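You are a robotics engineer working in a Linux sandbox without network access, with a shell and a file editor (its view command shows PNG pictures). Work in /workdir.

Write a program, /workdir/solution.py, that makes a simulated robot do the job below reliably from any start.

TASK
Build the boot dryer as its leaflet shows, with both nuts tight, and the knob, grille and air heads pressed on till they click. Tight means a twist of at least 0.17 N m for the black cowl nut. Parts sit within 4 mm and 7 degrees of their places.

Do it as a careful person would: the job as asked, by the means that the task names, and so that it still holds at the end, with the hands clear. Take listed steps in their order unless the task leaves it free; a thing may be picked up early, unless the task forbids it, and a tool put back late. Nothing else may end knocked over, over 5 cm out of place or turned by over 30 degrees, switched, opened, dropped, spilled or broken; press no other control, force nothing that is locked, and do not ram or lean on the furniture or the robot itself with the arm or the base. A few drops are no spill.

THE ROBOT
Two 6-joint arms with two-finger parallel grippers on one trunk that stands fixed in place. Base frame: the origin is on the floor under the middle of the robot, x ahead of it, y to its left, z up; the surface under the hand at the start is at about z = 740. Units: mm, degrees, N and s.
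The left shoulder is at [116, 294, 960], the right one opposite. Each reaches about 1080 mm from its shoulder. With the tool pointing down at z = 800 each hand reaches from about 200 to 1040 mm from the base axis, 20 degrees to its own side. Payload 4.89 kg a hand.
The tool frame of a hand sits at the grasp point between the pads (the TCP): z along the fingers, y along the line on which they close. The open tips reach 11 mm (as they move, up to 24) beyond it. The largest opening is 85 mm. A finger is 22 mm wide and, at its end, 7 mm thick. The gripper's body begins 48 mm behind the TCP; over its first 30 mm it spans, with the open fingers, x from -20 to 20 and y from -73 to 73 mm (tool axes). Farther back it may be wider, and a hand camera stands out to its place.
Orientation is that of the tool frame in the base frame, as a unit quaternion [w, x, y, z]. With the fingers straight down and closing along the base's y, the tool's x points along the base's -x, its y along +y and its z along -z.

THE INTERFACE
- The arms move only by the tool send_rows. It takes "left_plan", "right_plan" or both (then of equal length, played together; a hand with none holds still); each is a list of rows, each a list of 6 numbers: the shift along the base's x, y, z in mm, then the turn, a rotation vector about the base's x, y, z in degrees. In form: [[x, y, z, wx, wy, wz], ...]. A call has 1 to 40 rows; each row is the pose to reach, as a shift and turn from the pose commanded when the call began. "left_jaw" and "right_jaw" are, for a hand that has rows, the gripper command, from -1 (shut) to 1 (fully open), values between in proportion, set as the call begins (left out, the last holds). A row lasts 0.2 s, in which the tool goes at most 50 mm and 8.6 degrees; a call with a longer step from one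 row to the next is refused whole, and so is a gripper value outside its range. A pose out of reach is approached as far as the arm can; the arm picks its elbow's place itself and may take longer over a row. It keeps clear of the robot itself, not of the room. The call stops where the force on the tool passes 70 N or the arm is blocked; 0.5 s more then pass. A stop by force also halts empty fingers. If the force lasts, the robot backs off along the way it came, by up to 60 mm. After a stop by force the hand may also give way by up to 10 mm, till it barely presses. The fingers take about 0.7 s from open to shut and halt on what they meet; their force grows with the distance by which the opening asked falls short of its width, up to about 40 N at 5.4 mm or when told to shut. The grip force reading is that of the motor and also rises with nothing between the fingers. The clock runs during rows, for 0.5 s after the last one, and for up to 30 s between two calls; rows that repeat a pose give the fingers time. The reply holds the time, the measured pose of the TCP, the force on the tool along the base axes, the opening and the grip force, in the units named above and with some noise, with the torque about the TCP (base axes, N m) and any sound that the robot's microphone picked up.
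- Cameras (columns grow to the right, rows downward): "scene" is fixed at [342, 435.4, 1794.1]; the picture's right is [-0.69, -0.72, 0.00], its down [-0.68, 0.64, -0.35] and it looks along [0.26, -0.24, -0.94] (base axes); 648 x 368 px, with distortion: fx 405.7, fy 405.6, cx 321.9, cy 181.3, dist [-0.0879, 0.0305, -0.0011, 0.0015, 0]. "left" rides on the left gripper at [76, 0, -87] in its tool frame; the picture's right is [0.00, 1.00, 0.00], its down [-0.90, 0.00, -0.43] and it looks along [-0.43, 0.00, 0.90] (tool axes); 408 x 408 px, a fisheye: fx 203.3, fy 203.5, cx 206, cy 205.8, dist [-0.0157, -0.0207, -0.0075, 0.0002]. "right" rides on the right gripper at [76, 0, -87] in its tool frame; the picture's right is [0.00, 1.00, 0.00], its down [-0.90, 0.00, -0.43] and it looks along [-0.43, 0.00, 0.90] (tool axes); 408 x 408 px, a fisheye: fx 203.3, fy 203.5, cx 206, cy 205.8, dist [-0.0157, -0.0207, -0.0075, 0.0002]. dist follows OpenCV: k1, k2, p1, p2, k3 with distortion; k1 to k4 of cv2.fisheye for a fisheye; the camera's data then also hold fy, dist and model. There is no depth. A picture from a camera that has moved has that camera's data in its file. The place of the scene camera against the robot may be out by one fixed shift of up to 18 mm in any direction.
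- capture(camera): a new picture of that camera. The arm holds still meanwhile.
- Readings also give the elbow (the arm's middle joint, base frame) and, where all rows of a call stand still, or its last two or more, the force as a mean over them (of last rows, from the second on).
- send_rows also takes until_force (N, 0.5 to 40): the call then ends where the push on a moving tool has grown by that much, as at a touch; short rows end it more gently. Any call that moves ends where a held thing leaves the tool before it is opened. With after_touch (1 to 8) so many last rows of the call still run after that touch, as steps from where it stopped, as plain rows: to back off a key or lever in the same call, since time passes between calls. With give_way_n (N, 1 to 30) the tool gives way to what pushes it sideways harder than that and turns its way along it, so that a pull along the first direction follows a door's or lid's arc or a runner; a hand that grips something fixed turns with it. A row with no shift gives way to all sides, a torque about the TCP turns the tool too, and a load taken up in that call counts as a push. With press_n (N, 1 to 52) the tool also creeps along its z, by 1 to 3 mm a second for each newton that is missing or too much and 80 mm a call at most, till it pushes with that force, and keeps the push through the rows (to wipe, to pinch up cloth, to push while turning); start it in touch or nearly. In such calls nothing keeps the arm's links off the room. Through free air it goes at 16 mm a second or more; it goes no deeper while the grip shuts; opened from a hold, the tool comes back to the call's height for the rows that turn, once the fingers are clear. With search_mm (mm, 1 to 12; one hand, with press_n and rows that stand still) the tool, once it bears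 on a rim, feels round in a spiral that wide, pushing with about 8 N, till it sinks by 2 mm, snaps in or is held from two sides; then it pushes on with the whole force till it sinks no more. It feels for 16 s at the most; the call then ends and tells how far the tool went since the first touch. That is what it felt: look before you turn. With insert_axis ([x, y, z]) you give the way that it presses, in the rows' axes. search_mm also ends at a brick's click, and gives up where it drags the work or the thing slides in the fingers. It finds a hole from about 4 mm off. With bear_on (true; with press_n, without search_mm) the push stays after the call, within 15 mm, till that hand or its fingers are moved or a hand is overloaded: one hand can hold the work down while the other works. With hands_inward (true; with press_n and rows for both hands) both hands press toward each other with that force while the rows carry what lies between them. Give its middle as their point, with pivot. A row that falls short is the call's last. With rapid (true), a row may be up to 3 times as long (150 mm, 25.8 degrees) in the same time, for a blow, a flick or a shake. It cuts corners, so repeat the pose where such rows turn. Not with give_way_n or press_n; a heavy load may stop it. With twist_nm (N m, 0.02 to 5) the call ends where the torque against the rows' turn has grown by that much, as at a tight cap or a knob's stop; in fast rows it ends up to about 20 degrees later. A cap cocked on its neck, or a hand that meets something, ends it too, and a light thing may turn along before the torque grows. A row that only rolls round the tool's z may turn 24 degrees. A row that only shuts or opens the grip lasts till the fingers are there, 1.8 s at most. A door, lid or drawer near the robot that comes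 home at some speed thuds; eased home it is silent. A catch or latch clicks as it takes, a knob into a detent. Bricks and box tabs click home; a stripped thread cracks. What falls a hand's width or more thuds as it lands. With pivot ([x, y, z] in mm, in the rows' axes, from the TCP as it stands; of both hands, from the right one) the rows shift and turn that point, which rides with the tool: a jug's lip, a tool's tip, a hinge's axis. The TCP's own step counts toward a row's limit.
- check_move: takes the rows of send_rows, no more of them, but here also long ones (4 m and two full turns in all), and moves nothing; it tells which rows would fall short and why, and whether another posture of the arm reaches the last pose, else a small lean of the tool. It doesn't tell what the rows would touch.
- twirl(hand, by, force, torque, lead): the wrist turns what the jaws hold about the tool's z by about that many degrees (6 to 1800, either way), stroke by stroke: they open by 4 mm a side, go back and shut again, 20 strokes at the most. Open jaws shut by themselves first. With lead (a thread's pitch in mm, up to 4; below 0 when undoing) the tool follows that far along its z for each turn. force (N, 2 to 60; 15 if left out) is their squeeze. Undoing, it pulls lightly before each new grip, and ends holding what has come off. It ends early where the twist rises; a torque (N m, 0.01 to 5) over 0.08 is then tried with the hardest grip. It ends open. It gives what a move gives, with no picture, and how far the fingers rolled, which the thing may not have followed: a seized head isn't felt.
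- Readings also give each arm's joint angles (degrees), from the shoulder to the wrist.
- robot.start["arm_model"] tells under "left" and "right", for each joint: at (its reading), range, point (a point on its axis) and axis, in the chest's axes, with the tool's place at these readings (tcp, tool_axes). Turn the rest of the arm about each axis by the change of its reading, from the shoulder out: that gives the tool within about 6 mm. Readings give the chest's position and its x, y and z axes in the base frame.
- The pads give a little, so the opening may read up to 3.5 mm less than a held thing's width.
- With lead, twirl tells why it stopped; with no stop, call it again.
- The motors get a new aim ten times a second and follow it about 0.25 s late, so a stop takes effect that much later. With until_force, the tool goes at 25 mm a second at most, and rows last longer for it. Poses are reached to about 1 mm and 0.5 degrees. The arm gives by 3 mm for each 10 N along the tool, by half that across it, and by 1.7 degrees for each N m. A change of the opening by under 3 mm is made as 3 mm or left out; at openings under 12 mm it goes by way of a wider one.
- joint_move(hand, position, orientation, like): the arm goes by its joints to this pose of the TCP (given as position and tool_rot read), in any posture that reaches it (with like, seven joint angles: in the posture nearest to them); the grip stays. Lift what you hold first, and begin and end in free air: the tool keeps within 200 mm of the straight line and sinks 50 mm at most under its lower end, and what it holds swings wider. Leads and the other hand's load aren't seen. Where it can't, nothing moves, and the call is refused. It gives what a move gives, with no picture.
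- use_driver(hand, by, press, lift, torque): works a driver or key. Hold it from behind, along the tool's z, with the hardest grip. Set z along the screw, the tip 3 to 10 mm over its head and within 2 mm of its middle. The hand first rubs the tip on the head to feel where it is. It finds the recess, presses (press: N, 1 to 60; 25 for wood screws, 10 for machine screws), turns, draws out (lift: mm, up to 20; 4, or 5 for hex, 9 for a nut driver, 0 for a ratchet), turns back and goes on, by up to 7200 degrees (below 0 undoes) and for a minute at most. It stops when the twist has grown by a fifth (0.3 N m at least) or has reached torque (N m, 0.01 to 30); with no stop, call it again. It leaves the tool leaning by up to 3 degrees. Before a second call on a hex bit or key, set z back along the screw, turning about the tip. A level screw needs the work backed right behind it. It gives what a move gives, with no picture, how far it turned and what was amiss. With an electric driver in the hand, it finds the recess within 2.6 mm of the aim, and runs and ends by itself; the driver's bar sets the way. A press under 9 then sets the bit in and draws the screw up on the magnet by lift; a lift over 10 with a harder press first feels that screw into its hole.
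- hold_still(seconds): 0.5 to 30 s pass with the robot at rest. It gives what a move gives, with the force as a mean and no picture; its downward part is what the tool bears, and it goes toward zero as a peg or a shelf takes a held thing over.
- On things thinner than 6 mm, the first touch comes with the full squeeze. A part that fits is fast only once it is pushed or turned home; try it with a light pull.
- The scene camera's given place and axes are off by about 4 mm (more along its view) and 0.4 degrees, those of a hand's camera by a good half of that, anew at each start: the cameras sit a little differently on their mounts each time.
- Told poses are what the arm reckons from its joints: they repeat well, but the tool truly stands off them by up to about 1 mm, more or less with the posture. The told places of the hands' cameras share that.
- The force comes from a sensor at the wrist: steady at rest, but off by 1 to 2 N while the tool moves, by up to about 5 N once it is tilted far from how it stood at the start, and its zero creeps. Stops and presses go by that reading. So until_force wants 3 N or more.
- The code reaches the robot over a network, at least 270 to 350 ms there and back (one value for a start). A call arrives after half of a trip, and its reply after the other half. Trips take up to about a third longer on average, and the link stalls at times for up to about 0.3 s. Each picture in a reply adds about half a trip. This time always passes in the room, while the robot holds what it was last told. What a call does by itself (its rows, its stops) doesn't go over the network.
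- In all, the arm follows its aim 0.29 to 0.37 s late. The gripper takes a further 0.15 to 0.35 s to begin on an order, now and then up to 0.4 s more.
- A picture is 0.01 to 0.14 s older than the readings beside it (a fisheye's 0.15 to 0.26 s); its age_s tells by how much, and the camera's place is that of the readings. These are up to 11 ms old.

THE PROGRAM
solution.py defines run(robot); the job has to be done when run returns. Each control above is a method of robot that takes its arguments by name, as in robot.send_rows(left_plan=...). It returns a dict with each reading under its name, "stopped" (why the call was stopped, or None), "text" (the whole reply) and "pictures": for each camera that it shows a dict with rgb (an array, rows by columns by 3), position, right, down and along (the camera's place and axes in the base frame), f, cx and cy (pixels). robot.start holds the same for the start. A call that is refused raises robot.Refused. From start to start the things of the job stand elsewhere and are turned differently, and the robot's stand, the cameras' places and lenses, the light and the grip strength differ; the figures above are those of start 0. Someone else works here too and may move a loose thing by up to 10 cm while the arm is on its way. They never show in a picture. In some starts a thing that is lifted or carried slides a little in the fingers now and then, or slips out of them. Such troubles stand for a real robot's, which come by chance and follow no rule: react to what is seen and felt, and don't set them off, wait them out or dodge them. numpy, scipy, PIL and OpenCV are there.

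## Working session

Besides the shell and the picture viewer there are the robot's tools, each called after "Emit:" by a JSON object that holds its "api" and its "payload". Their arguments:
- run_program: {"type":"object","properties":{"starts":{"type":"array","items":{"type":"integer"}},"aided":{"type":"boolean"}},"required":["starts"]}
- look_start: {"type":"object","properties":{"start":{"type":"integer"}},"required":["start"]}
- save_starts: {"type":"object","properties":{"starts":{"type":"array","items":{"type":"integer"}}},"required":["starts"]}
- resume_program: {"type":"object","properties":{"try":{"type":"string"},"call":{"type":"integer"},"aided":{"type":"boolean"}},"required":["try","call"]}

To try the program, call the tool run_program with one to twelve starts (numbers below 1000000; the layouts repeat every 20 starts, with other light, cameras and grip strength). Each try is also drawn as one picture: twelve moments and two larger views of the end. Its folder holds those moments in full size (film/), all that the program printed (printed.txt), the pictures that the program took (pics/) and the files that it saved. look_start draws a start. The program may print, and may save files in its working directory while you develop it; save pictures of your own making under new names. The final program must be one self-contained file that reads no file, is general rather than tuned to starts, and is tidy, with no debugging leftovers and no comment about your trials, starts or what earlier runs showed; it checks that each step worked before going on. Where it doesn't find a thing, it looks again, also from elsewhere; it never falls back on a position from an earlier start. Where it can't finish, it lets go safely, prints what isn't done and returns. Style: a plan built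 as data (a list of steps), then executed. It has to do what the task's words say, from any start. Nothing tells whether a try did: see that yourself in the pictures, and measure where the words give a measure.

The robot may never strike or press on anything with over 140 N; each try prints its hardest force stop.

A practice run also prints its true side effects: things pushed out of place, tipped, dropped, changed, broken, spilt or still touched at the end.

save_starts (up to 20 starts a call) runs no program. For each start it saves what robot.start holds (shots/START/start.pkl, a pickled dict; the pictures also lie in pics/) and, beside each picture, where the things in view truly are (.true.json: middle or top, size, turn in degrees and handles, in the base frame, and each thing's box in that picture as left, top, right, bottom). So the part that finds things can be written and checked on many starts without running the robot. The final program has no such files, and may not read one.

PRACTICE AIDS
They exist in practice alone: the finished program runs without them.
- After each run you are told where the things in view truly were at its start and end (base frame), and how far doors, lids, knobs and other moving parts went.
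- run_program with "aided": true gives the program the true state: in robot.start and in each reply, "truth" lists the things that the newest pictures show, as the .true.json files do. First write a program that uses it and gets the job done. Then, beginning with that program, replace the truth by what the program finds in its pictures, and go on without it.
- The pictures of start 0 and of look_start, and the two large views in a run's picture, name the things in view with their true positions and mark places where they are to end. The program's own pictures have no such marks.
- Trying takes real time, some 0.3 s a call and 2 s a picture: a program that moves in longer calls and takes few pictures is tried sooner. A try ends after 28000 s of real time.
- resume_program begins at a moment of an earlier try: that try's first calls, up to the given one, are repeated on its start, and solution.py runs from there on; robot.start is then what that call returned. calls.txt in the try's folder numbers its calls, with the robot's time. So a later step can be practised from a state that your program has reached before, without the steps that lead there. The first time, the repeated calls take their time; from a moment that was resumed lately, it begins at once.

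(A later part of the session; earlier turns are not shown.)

View /tmp/h.png

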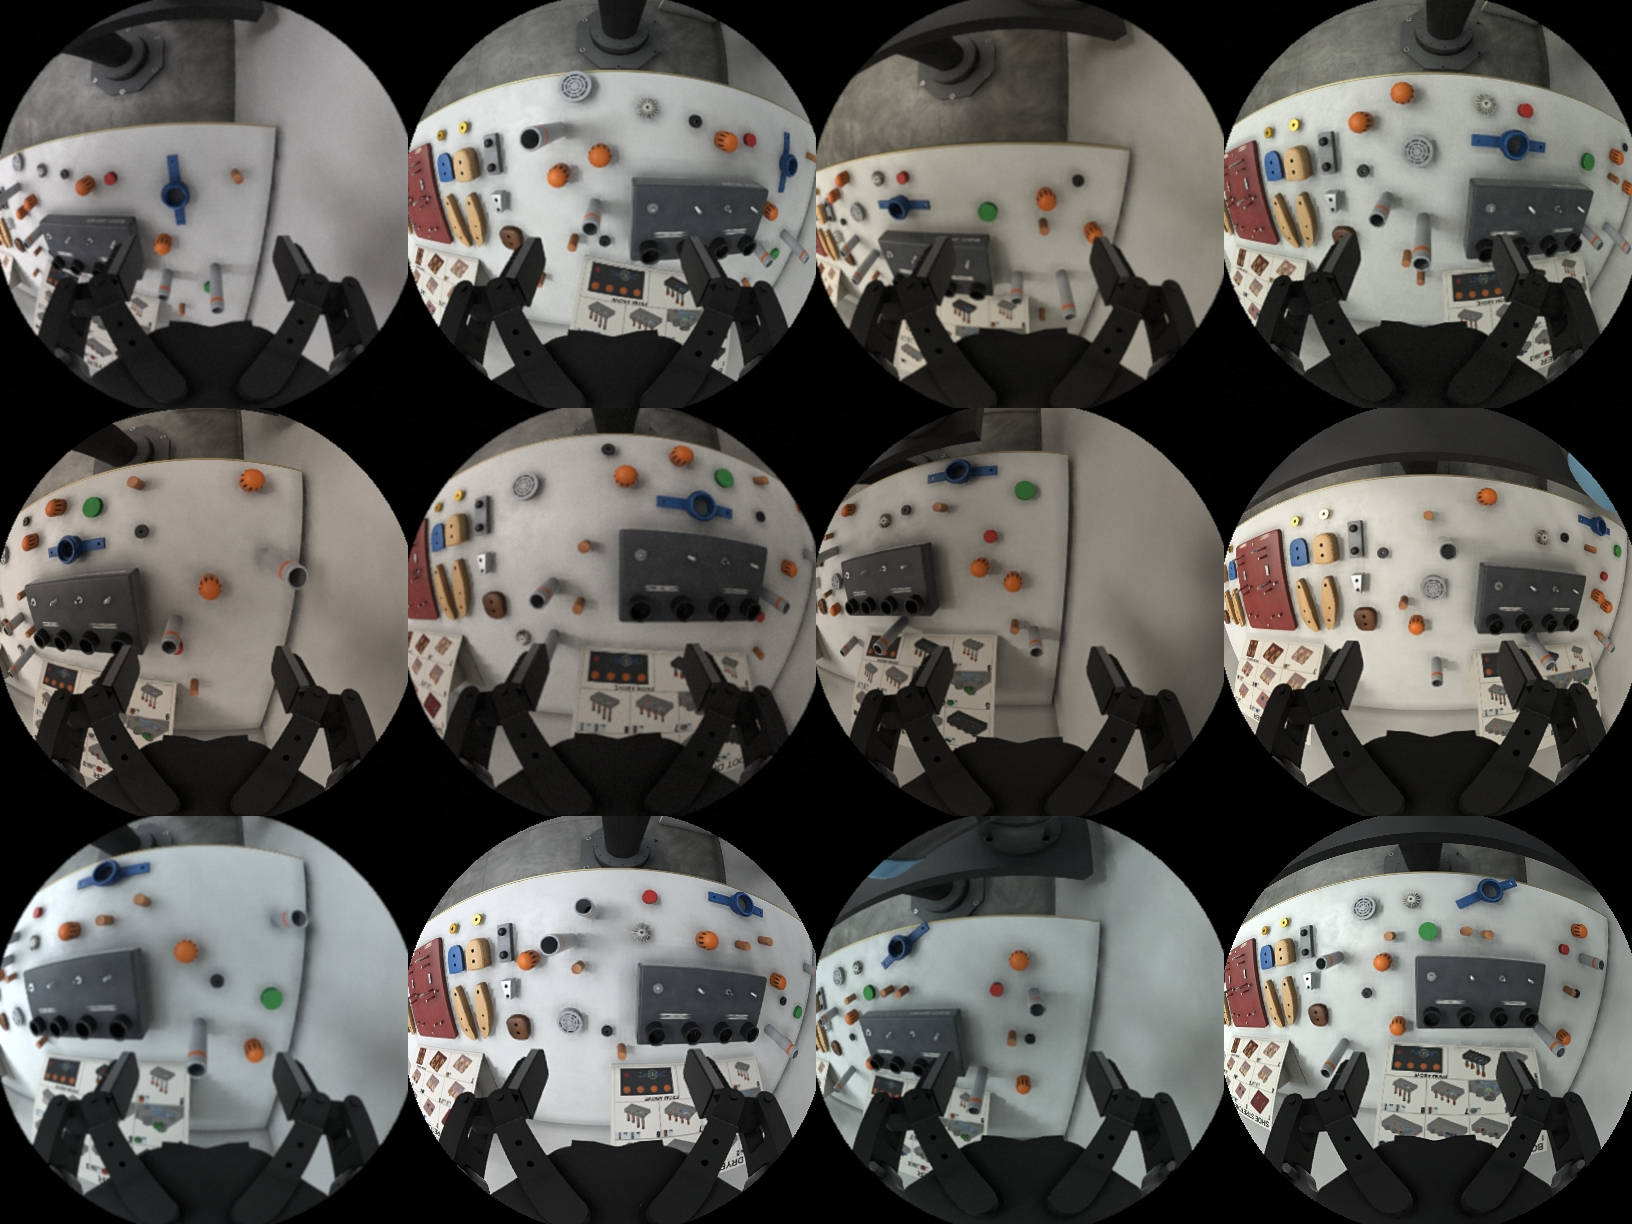

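```bash
mkdir -p /workdir/dev; cd /workdir/dev; cat > cam.py <<'EOF'
import numpy as np, cv2
class Cam:
    def __init__(s,p):
        s.pos=np.array(p['position'],float); s.R=np.array([p['right'],p['down'],p['along']],float)
        u,_,vt=np.linalg.svd(s.R); s.R=u@vt
        s.fx=p['f']; s.fy=p.get('fy',p['f']); s.cx=p['cx']; s.cy=p['cy']; s.d=np.array(p.get('dist',[0]*5),float); s.model=p.get('model'); s.rgb=p.get('rgb')
        s.K=np.array([[s.fx,0,s.cx],[0,s.fy,s.cy],[0,0,1.]])
    def proj(s,P):
        P=np.asarray(P,float); q=(P-s.pos)@s.R.T
        x,y,z=q[...,0],q[...,1],q[...,2]
        if s.model=='fisheye':
            r=np.hypot(x,y)+1e-9; t=np.arctan2(r,z); t2=t*t; k=s.d
            td=t*(1+t2*(k[0]+t2*(k[1]+t2*(k[2]+t2*k[3]))))
            return np.stack([s.fx*td*x/r+s.cx,s.fy*td*y/r+s.cy],-1)
        x=x/z;y=y/z;r2=x*x+y*y;k1,k2,p1,p2,k3=s.d
        g=1+r2*(k1+r2*(k2+r2*k3))
        return np.stack([s.fx*(x*g+2*p1*x*y+p2*(r2+2*x*x))+s.cx,s.fy*(y*g+p1*(r2+2*y*y)+2*p2*x*y)+s.cy],-1)
    def ray(s,uv):
        uv=np.asarray(uv,float); sh=uv.shape
        if s.model=='fisheye':
            x=(uv[...,0]-s.cx)/s.fx;y=(uv[...,1]-s.cy)/s.fy; td=np.hypot(x,y)+1e-12; t=td.copy(); k=s.d
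            for _ in range(12):
                t2=t*t; t=td/(1+t2*(k[0]+t2*(k[1]+t2*(k[2]+t2*k[3]))))
            d=np.stack([np.sin(t)*x/td,np.sin(t)*y/td,np.cos(t)],-1)
        else:
            n=cv2.undistortPoints(uv.reshape(-1,1,2),s.K,s.d).reshape(sh)
            d=np.concatenate([n,np.ones(sh[:-1]+(1,))],-1); d/=np.linalg.norm(d,axis=-1,keepdims=True)
        return d@s.R
    def onz(s,uv,z):
        d=s.ray(uv); return s.pos+d*((z-s.pos[2])/d[...,2])[...,None]
EOF
python3 -c "
import pickle,numpy as np
from cam import *
d=pickle.load(open('../shots/0/start.pkl','rb'))
c=Cam(d['pictures']['scene'])
f=lambda u,v:(u/4+150,v/4)
for n,p,z in [('leafBL',(288,610),740),('leafBR',(803,372),740),('b1',(422,697),775),('b2',(733,438),775),('b3',(892,582),775),('b4',(580,868),775),('s1',(487,688),795),('s2',(570,615),795),('s3',(652,546),795),('s4',(731,480),795),('stud',(587,778),775),('fan',(661,710),775),('stud',(735,645),775),('knob',(820,571),775)]:
    print(n,c.onz(np.array(f(*p)),z).round())
for z in range(900,1100,25): print(z,c.onz(np.array(f(93,225)),z).round())
"

```

```text
leafBL [893. 308. 740.]
leafBR [ 779. -101.  740.]
b1 [761. 286. 775.]
b2 [760.  -7. 775.]
b3 [601.  -7. 775.]
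b4 [598. 289. 775.]
s1 [727. 253. 795.]
s2 [729. 177. 795.]
s3 [729. 102. 795.]
s4 [728.  26. 795.]
stud [641. 244. 775.]
fan [642. 175. 775.]
stud [642. 106. 775.]
knob [642.  23. 775.]
900 [1131.  245.  900.]
925 [1109.  250.  925.]
950 [1087.  256.  950.]
975 [1065.  261.  975.]
1000 [1043.  266. 1000.]
1025 [1021.  272. 1025.]
1050 [ 999.  277. 1050.]
1075 [ 977.  282. 1075.]
```

```bash
cd /workdir/dev; cat > mv.py <<'EOF'
import numpy as np, cv2, pickle, math, time
from scipy.spatial.transform import Rotation as Rot
DOWN=np.diag([-1.,1,-1])
def rz(a): return Rot.from_euler('z',a,degrees=True).as_matrix()
def ry(a): return Rot.from_euler('y',a,degrees=True).as_matrix()
def rx(a): return Rot.from_euler('x',a,degrees=True).as_matrix()
def qmat(q): return Rot.from_quat([q[1],q[2],q[3],q[0]]).as_matrix()
CAMR=np.array([[0,1,0],[-.9,0,-.43],[-.43,0,.9]]); CAMR/=np.linalg.norm(CAMR,axis=1,keepdims=True)
CAMP=np.array([76.,0,-87])
class Bot:
    def __init__(s,robot):
        s.r=robot; s.last=robot.start; s.n=0
        s.cmd={h:[np.array(s.last[h+'_position'],float),qmat(s.last[h+'_tool_rot'])] for h in('left','right')}
    def sync(s,h):
        s.cmd[h]=[np.array(s.last[h+'_position'],float),qmat(s.last[h+'_tool_rot'])]
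    def show(s,h,tag=''):
        r=s.last
        print(tag,h,'t',r['time'],'p',r[h+'_position'],'F',r[h+'_wrist_force'],'M',r[h+'_moment'],'gap',r[h+'_finger_gap'],'gf',r[h+'_gripper_force'],'stop',r['stopped'],flush=True)
    def move(s,h,p=None,R=None,jaw=None,step=45,hold=0,astep=8,**kw):
        p0,R0=s.cmd[h]
        p=p0 if p is None else np.array(p,float); R=R0 if R is None else R
        w=Rot.from_matrix(R@R0.T).as_rotvec(degrees=True); d=p-p0
        n=max(1,math.ceil(np.linalg.norm(d)/step),math.ceil(np.linalg.norm(w)/astep))
        rows=[[*(d*k/n),*(w*k/n)] for k in range(1,n+1)]; rows+=[rows[-1]]*hold
        a={h+'_plan':[[float(x) for x in r] for r in rows]}
        if jaw is not None: a[h+'_jaw']=jaw
        s.last=s.r.send_rows(**a,**kw)
        s.cmd[h]=[p,R]
        if s.last['stopped'] or kw: s.sync(h)
        return s.last
    def snap(s,c,name):
        r=s.r.capture(camera=c); p=r['pictures'][c]
        pickle.dump({'pic':p,'read':{k:v for k,v in (s.last).items() if k!='pictures'},'truth':r.get('truth')},open(name+'.pkl','wb'))
        cv2.imwrite(name+'.png',p['rgb'][:,:,::-1]); return p
EOF
cat > e1.py <<'EOF'
def run(robot):
    b=Bot(robot)
    print(robot.start.get('truth'))
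    r=b.move('left',[350,450,1100]); print(r['text'], list(r['pictures']), list(r))
    BL=np.array([893,308,740.]); BR=np.array([779,-101,740.]); up=np.array([137,-40,275.])
    n=np.cross(BR-BL,up); n/=np.linalg.norm(n); print(n)
    R=rz(-15.5)@ry(-38)@DOWN
    b.move('right',[560,0,1080],R)
    k=0
    for v in (.85,.55,.3):
        for u in (.13,.38,.62,.87) if v!=.55 else (.87,.62,.38,.13):
            c=BL+(BR-BL)*u+up*v+n*(165 if v>.4 else 200)
            if v<.4: c[2]+=50
            b.move('right',c-R@CAMP,R,hold=1); b.show('right')
            b.snap('right',f'leaf{k}'); k+=1
    b.move('right',[600,100,1050],R)
    k=0
    for y in (23,106,175,244):
        for x,z in((640,900),(700,880)):
            b.move('right',[x,y,z],DOWN,hold=1); b.snap('right',f'base{k}'); k+=1
    b.move('right',[600,140,1000],DOWN)
    R=ry(-35)@DOWN
    b.move('right',[580,140,840],R,hold=1); b.snap('right','base_side')
    r=robot.capture(camera='scene'); print(r['text'])
EOF
cat mv.py e1.py > ../solution.py
```

```text
(no output)
```

Emit:
{"api": "run_program", "payload": {"starts": [0], "aided": true}}

```text
start 0: the program ran to its end; ended at 59 s after 47 calls; force stops 0; side effects: none; picture: runs/003_start0/film.png
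truly, at the start (base frame, mm): fan wheel middle [469.0, 29.0, 747.0], turned -73.0 degrees; fan cowl middle [539.0, 391.0, 757.0], turned 4.0 degrees; dust filter middle [817.0, 467.0, 748.0], turned 79.0 degrees; cedar cartridge middle [499.0, 510.0, 761.0], turned 33.0 degrees; long air tube middle [746.0, 476.0, 810.0], turned -175.0 degrees; cedar cartridge middle [851.0, -211.0, 761.0], turned -33.0 degrees; long air tube middle [506.0, -123.0, 810.0], turned -129.0 degrees; cedar cartridge middle [912.0, 379.0, 761.0], turned 115.0 degrees; short air tube middle [769.0, 351.0, 785.0], turned 112.0 degrees; cedar cartridge middle [730.0, -111.0, 761.0], turned -101.0 degrees; short air tube middle [654.0, -64.0, 785.0], turned 167.0 degrees; fan grille middle [430.0, -93.0, 749.0], turned -112.0 degrees; heat knob middle [504.0, 249.0, 749.0], turned 53.0 degrees; black cowl nut middle [486.0, 117.0, 747.0], turned 89.0 degrees; black cowl nut middle [734.0, -46.0, 747.0], turned 54.0 degrees; air head middle [515.0, 182.0, 762.0], turned -162.0 degrees
truly, at the end (base frame, mm): fan wheel middle [469.0, 29.0, 747.0], turned -73.0 degrees; fan cowl middle [539.0, 391.0, 757.0], turned 4.0 degrees; dust filter middle [817.0, 467.0, 748.0], turned 79.0 degrees; cedar cartridge middle [499.0, 510.0, 761.0], turned 33.0 degrees; long air tube middle [746.0, 476.0, 810.0], turned -175.0 degrees; cedar cartridge middle [851.0, -211.0, 761.0], turned -33.0 degrees; long air tube middle [506.0, -123.0, 810.0], turned -129.0 degrees; cedar cartridge middle [912.0, 379.0, 761.0], turned 115.0 degrees; short air tube middle [769.0, 351.0, 785.0], turned 112.0 degrees; cedar cartridge middle [730.0, -111.0, 761.0], turned -101.0 degrees; short air tube middle [654.0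, -64.0, 785.0], turned 167.0 degrees; fan grille middle [430.0, -93.0, 749.0], turned -112.0 degrees; heat knob middle [504.0, 249.0, 749.0], turned 53.0 degrees; black cowl nut middle [486.0, 117.0, 747.0], turned 89.0 degrees; black cowl nut middle [734.0, -46.0, 747.0], turned 54.0 degrees; air head middle [515.0, 182.0, 762.0], turned -162.0 degrees
349.6, 449.7, 1099.6]
left_tool_rot: [0.002, 0.0, 1.0, 0.0]
left_wrist_force: [0.2, 0.0, -0.1]
left_moment: [0.0, 0.06, -0.01]
left_finger_gap: 85.1
left_gripper_force: 0.0
left_joint angles: [-33.4, -33.3, 0.0, 119.5, 86.3, 89.9, -33.3]
left_elbow: [-130.9, 286.0, 1314.9]
right_position: [560.1, -28.1, 1016.0]
right_tool_rot: [0.002, -0.001, 1.0, 0.0]
right_wrist_force: [-0.5, -0.2, -0.3]
right_moment: [0.02, -0.06, -0.01]
right_finger_gap: 85.1
right_gripper_force: 0.1
right_joint angles: [25.9, 19.6, 0.0, 85.6, 105.3, 90.0, 25.8]
right_elbow: [185.1, -351.2, 1360.2]
left joints allow a turn about the tool's z of: [140.0, -200.0]
chest position: [-0.2, 0.0, 960.0]
chest axes: [[1.0, 0.0001, 0.0], [-0.0001, 1.0, 0.0], [0.0, 0.0, 1.0]] [] ['stopped', 'text', 'time', 'left_position', 'left_tool_rot', 'left_wrist_force', 'left_moment', 'left_finger_gap', 'left_gripper_force', 'left_joint angles', 'left_elbow', 'right_position', 'right_tool_rot', 'right_wrist_force', 'right_moment', 'right_finger_gap', 'right_gripper_force', 'right_joint angles', 'right_elbow', "left joints allow a turn about the tool's z of", 'chest position', 'chest axes', 'truth', 'pictures']
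[-0.85500904  0.23831548  0.46061403]
 right t 6.4 p [837.0, 157.3, 1043.6] F [0.0, 0.4, -0.1] M [-0.08, 0.01, -0.05] gap 85.1 gf 0.0 stop None
 right t 8.9 p [807.3, 55.4, 1043.5] F [-0.2, 0.9, -0.5] M [-0.14, -0.03, -0.11] gap 85.1 gf 0.0 stop None
 right t 11.2 p [781.0, -42.7, 1044.5] F [-0.2, 1.5, -0.8] M [-0.23, -0.06, -0.15] gap 85.1 gf 0.0 stop None
 right t 13.5 p [751.5, -144.9, 1044.5] F [0.2, 0.8, -0.6] M [-0.12, 0.0, -0.09] gap 85.1 gf 0.1 stop None
 right t 15.9 p [710.7, -132.7, 961.4] F [0.2, 0.7, 0.3] M [-0.09, 0.07, -0.09] gap 85.1 gf 0.1 stop None
 right t 18.2 p [739.1, -30.6, 961.1] F [-0.9, -0.2, 0.1] M [-0.01, -0.08, 0.02] gap 85.1 gf 0.1 stop None
 right t 20.6 p [766.4, 67.8, 961.5] F [-0.1, -0.2, 0.2] M [0.0, 0.02, 0.01] gap 85.1 gf 0.0 stop None
 right t 22.9 p [795.2, 169.6, 961.6] F [-0.6, 0.1, -0.1] M [-0.02, -0.07, -0.01] gap 85.1 gf 0.0 stop None
 right t 25.1 p [731.0, 187.8, 958.9] F [0.4, 0.2, -0.2] M [-0.06, 0.06, -0.07] gap 85.1 gf 0.1 stop None
 right t 27.3 p [702.4, 85.6, 958.9] F [0.2, 0.9, -0.1] M [-0.12, 0.03, -0.1] gap 85.1 gf 0.1 stop None
 right t 29.7 p [675.2, -12.3, 959.0] F [0.0, 0.9, -0.7] M [-0.14, -0.04, -0.1] gap 85.1 gf 0.0 stop None
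 right t 32.0 p [646.4, -114.6, 959.3] F [-0.4, 0.6, -0.1] M [-0.07, -0.01, -0.06] gap 85.1 gf 0.1 stop None
taken
```

```bash
cd /workdir/runs/003_start0; ls . pics; cat calls.txt | head; python3 -c "
import cv2,numpy as np,pickle,sys
sys.path.insert(0,'/workdir/dev')
from cam import *
BL=np.array([893,308,740.]); BR=np.array([779,-101,740.]); up=np.array([137,-40,275.])
for k0 in range(0,12,4):
  out=[]
  for k in range(k0,k0+4):
    im=cv2.imread(f'leaf{k}.png')[::-1,::-1]
    out.append(cv2.resize(im[90:340,60:350],None,fx=3,fy=3,interpolation=cv2.INTER_CUBIC))
  cv2.imwrite(f'/tmp/l{k0}.png',np.vstack([np.hstack(out[:2]),np.hstack(out[2:])]))
"
```

```text
.:
base0.pkl
base0.png
base1.pkl
base1.png
base2.pkl
base2.png
base3.pkl
base3.png
base4.pkl
base4.png
base5.pkl
base5.png
base6.pkl
base6.png
base7.pkl
base7.png
base_side.pkl
base_side.png
calls.txt
film
film.png
leaf0.pkl
leaf0.png
leaf1.pkl
leaf1.png
leaf10.pkl
leaf10.png
leaf11.pkl
leaf11.png
leaf2.pkl
leaf2.png
leaf3.pkl
leaf3.png
leaf4.pkl
leaf4.png
leaf5.pkl
leaf5.png
leaf6.pkl
leaf6.png
leaf7.pkl
leaf7.png
leaf8.pkl
leaf8.png
leaf9.pkl
leaf9.png
pics
printed.txt
solution.py

pics:
000_left.json
000_left.png
000_right.json
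000_right.png
000_scene.json
000_scene.png
005_right.json
005_right.png
007_right.json
007_right.png
009_right.json
009_right.png
012_right.json
012_right.png
014_right.json
014_right.png
017_right.json
017_right.png
019_right.json
019_right.png
021_right.json
021_right.png
024_right.json
024_right.png
026_right.json
026_right.png
029_right.json
029_right.png
031_right.json
031_right.png
035_right.json
035_right.png
037_right.json
037_right.png
040_right.json
040_right.png
042_right.json
042_right.png
044_right.json
044_right.png
047_right.json
047_right.png
049_right.json
049_right.png
051_right.json
051_right.png
055_right.json
055_right.png
056_scene.json
056_scene.png
1 1.5 s send_rows
2 3.7 s send_rows
3 6.4 s send_rows
4 6.8 s capture
5 8.9 s send_rows
6 9.2 s capture
7 11.2 s send_rows
8 11.6 s capture
9 13.5 s send_rows
10 13.9 s capture
```

View /tmp/l0.png

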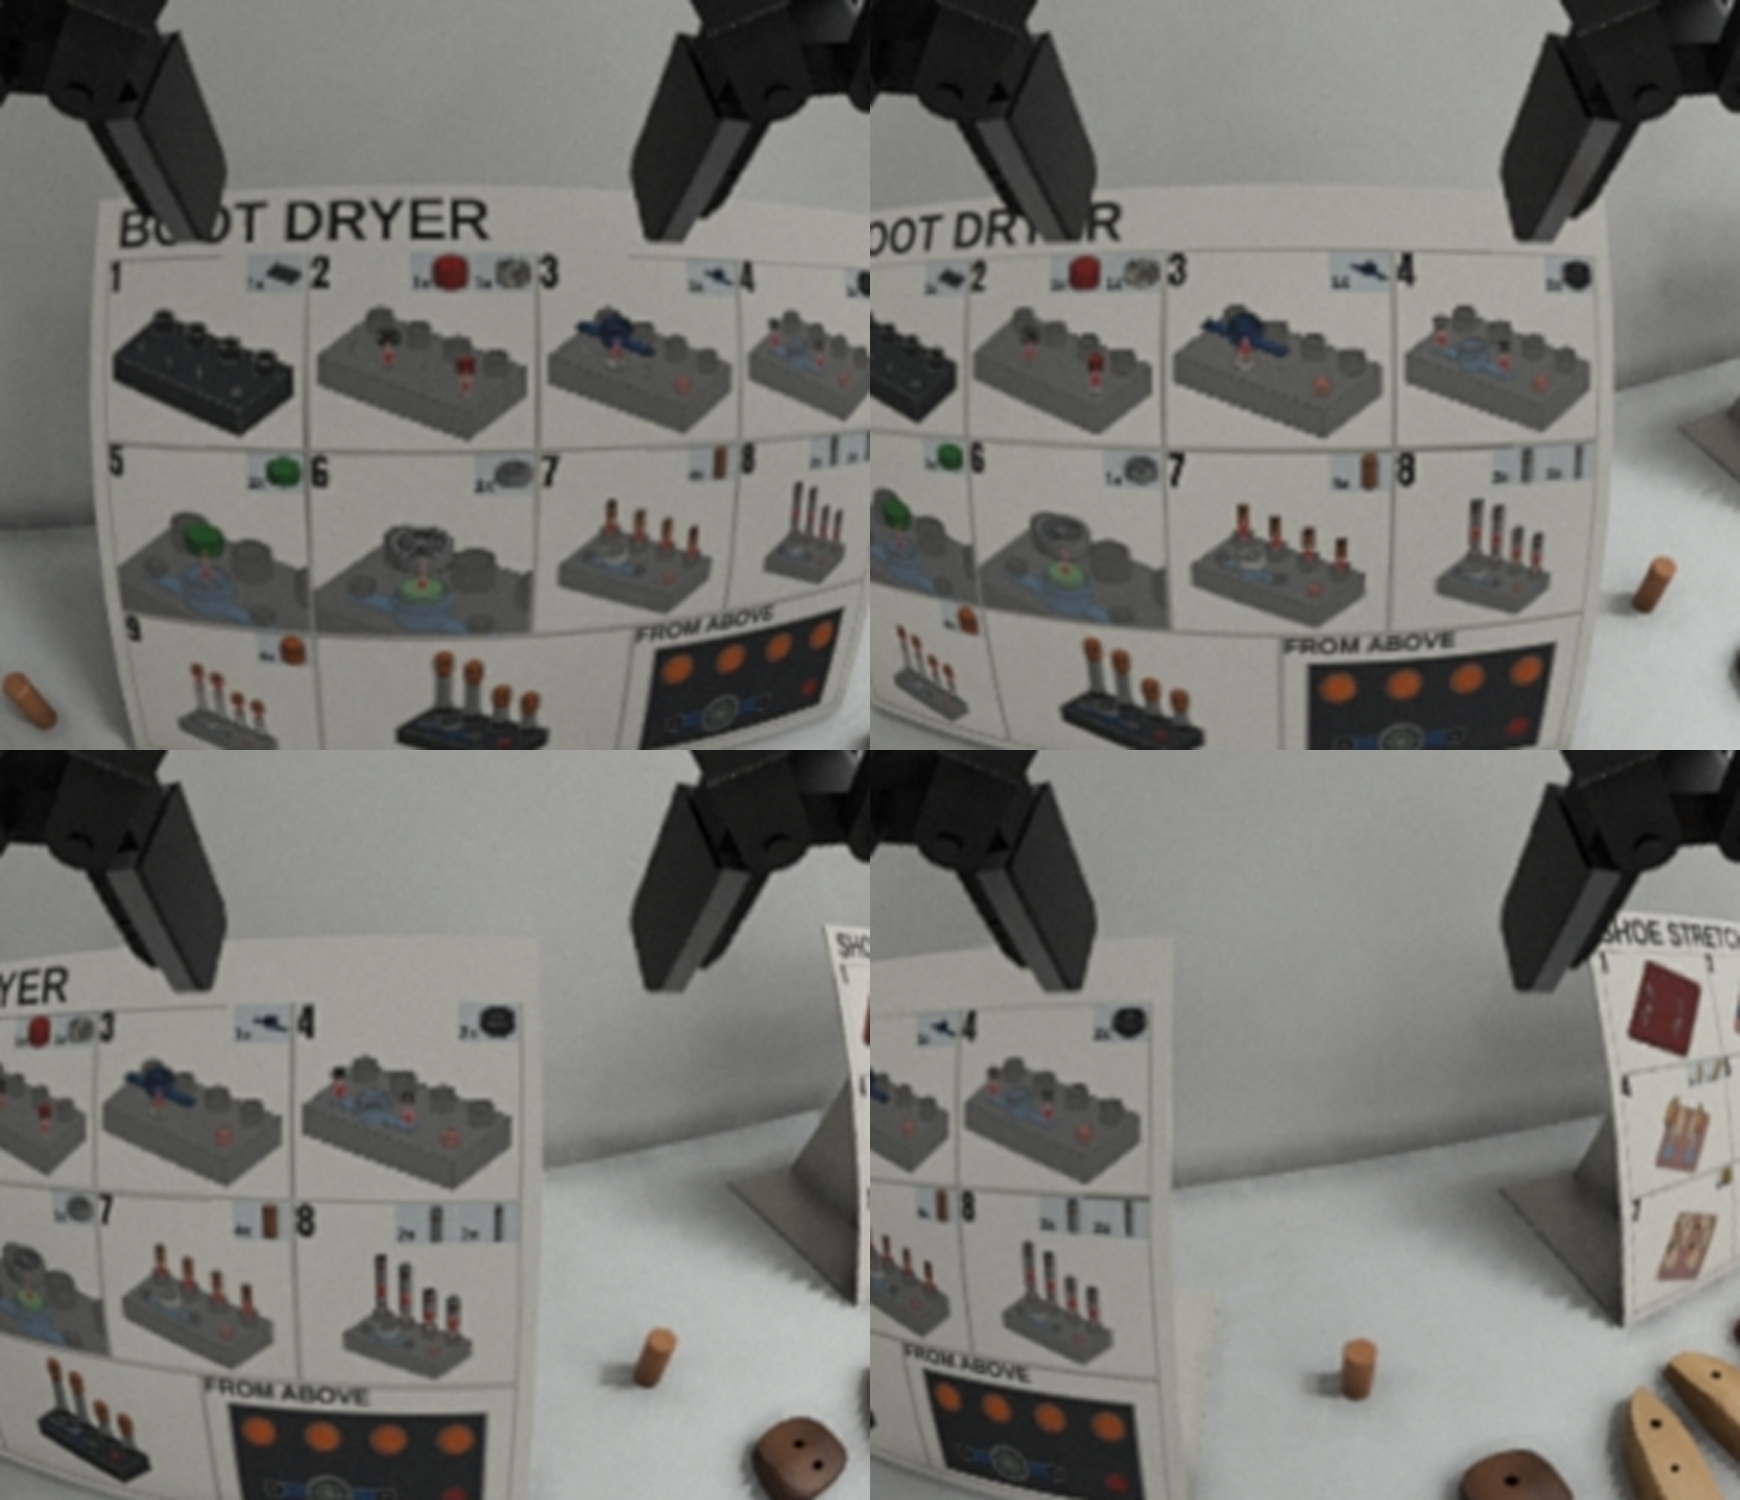

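View /tmp/l4.png

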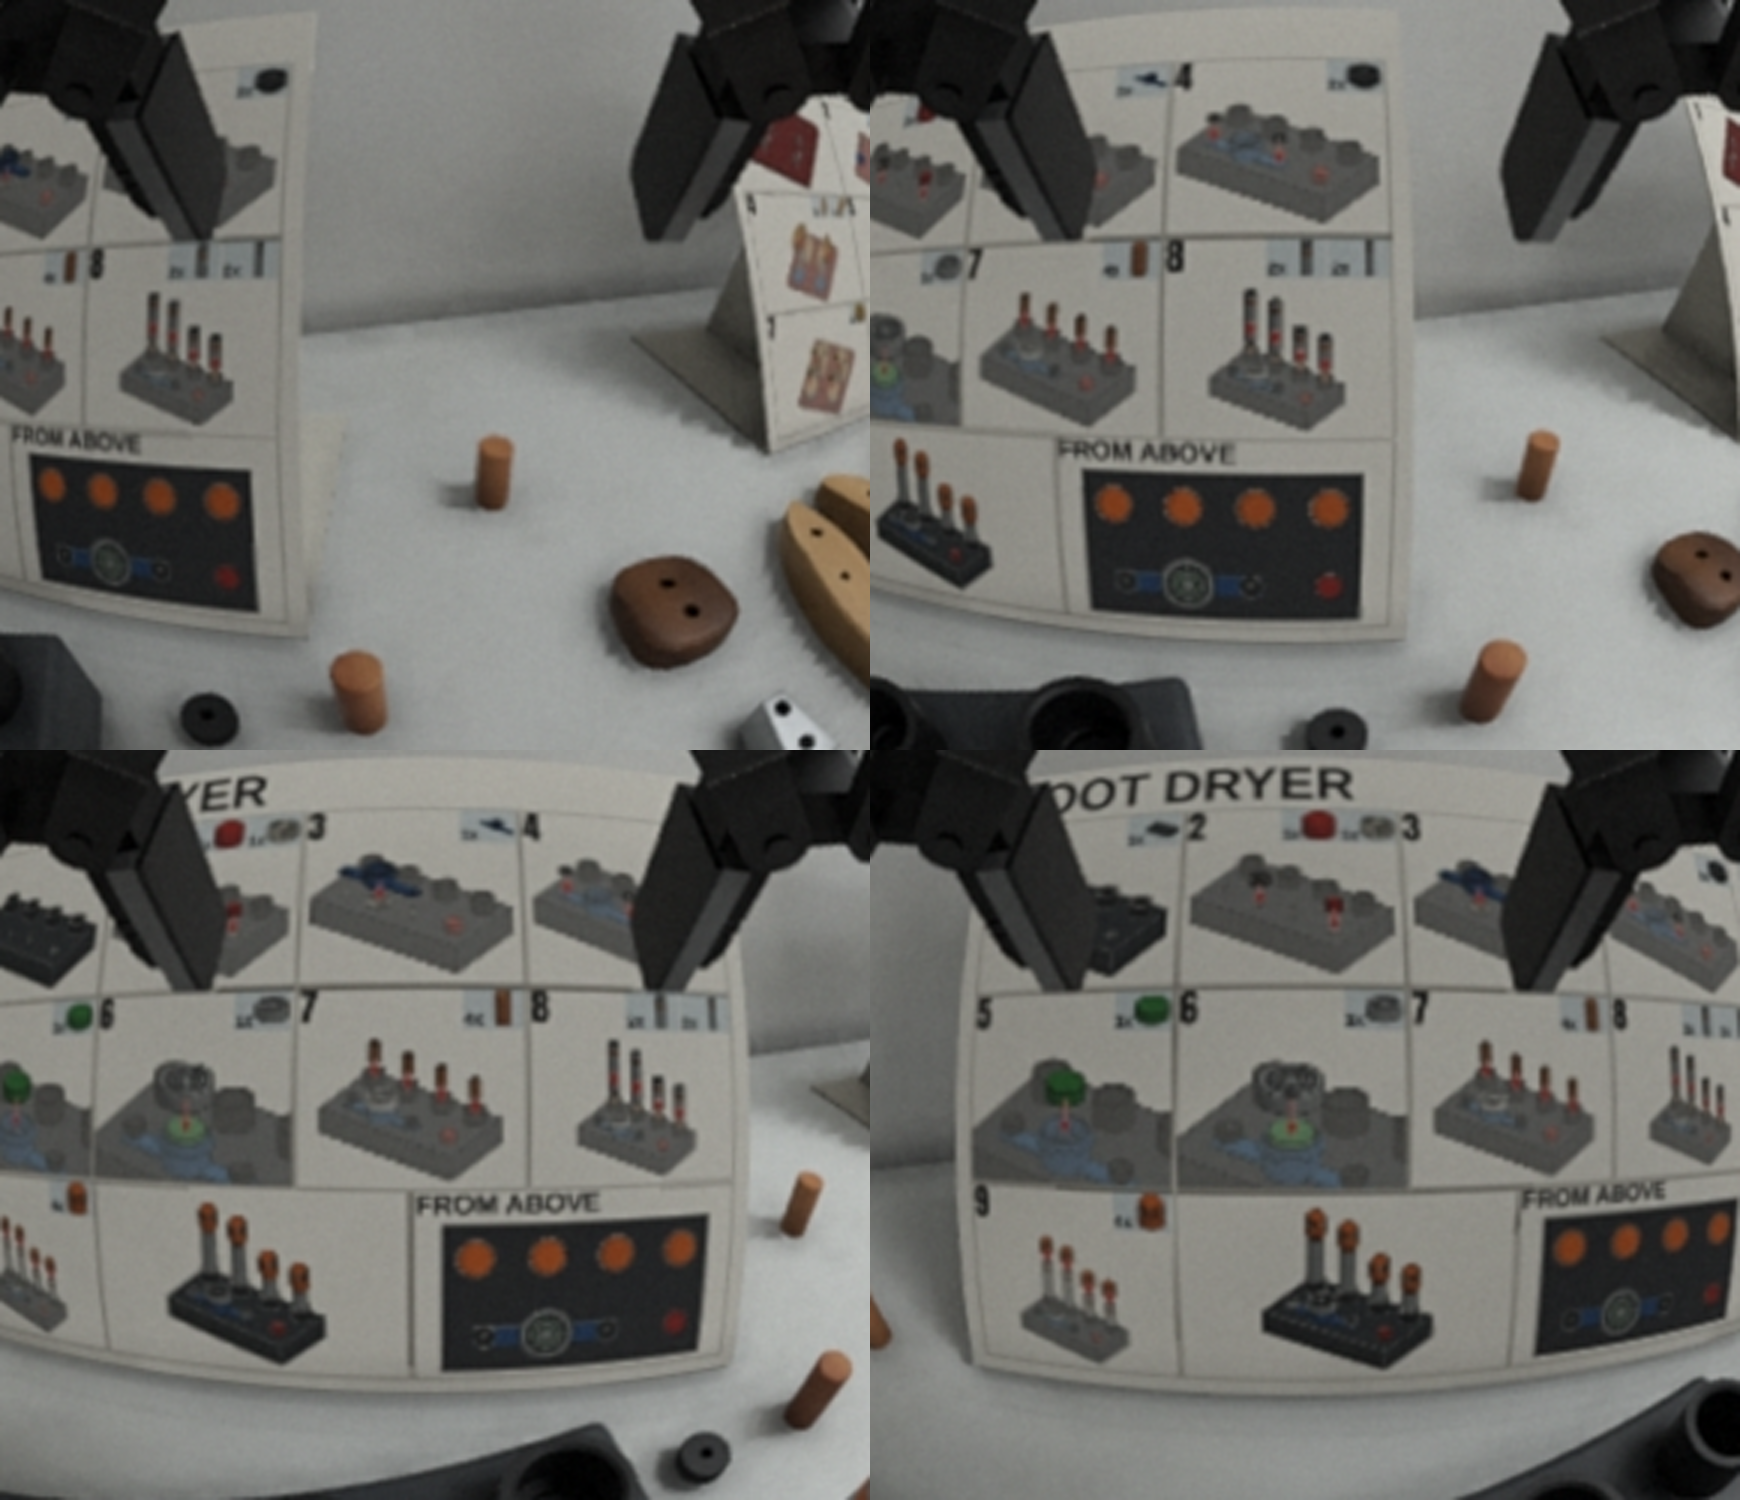

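```bash
cd /workdir/runs/003_start0; python3 -c "
import cv2,numpy as np
out=[cv2.resize(cv2.imread(f'{k}.png'),None,fx=2,fy=2,interpolation=cv2.INTER_CUBIC) for k in ['base0','base3','base6','base_side']]
cv2.imwrite(f'/tmp/b.png',np.vstack([np.hstack(out[:2]),np.hstack(out[2:])]))
"; head -c 1500 printed.txt
```

```text
[{'name': 'fan wheel', 'centre': [469.0, 29.0, 747.0], 'size': [38.0, 38.0, 14.0], 'yaw': -73.0, 'tilt': 0, 'foot_top_z': [740.0, 754.0]}, {'name': 'fan cowl', 'centre': [539.0, 391.0, 757.0], 'size': [156.0, 58.0, 34.0], 'yaw': 4.0, 'tilt': 0, 'foot_top_z': [740.0, 774.0]}, {'name': 'dust filter', 'centre': [817.0, 467.0, 748.0], 'size': [41.0, 41.0, 16.0], 'yaw': 79.0, 'tilt': 0, 'foot_top_z': [740.0, 756.0]}, {'name': 'cedar cartridge', 'centre': [499.0, 510.0, 761.0], 'size': [20.0, 20.0, 42.0], 'yaw': 33.0, 'tilt': 0, 'foot_top_z': [740.0, 782.0]}, {'name': 'long air tube', 'centre': [746.0, 476.0, 810.0], 'size': [30.0, 30.0, 140.0], 'yaw': -175.0, 'tilt': 0, 'foot_top_z': [740.0, 880.0]}, {'name': 'cedar cartridge', 'centre': [851.0, -211.0, 761.0], 'size': [20.0, 20.0, 42.0], 'yaw': -33.0, 'tilt': 0, 'foot_top_z': [740.0, 782.0]}, {'name': 'long air tube', 'centre': [506.0, -123.0, 810.0], 'size': [30.0, 30.0, 140.0], 'yaw': -129.0, 'tilt': 0, 'foot_top_z': [740.0, 880.0]}, {'name': 'cedar cartridge', 'centre': [912.0, 379.0, 761.0], 'size': [20.0, 20.0, 42.0], 'yaw': 115.0, 'tilt': 0, 'foot_top_z': [740.0, 782.0]}, {'name': 'short air tube', 'centre': [769.0, 351.0, 785.0], 'size': [30.0, 30.0, 90.0], 'yaw': 112.0, 'tilt': 0, 'foot_top_z': [740.0, 830.0]}, {'name': 'cedar cartridge', 'centre': [730.0, -111.0, 761.0], 'size': [20.0, 20.0, 42.0], 'yaw': -101.0, 'tilt': 0, 'foot_top_z': [740.0, 782.0]}, {'name': 'short air tube', 'centre': [654.0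, -64.0, 785.0], 'size':
```

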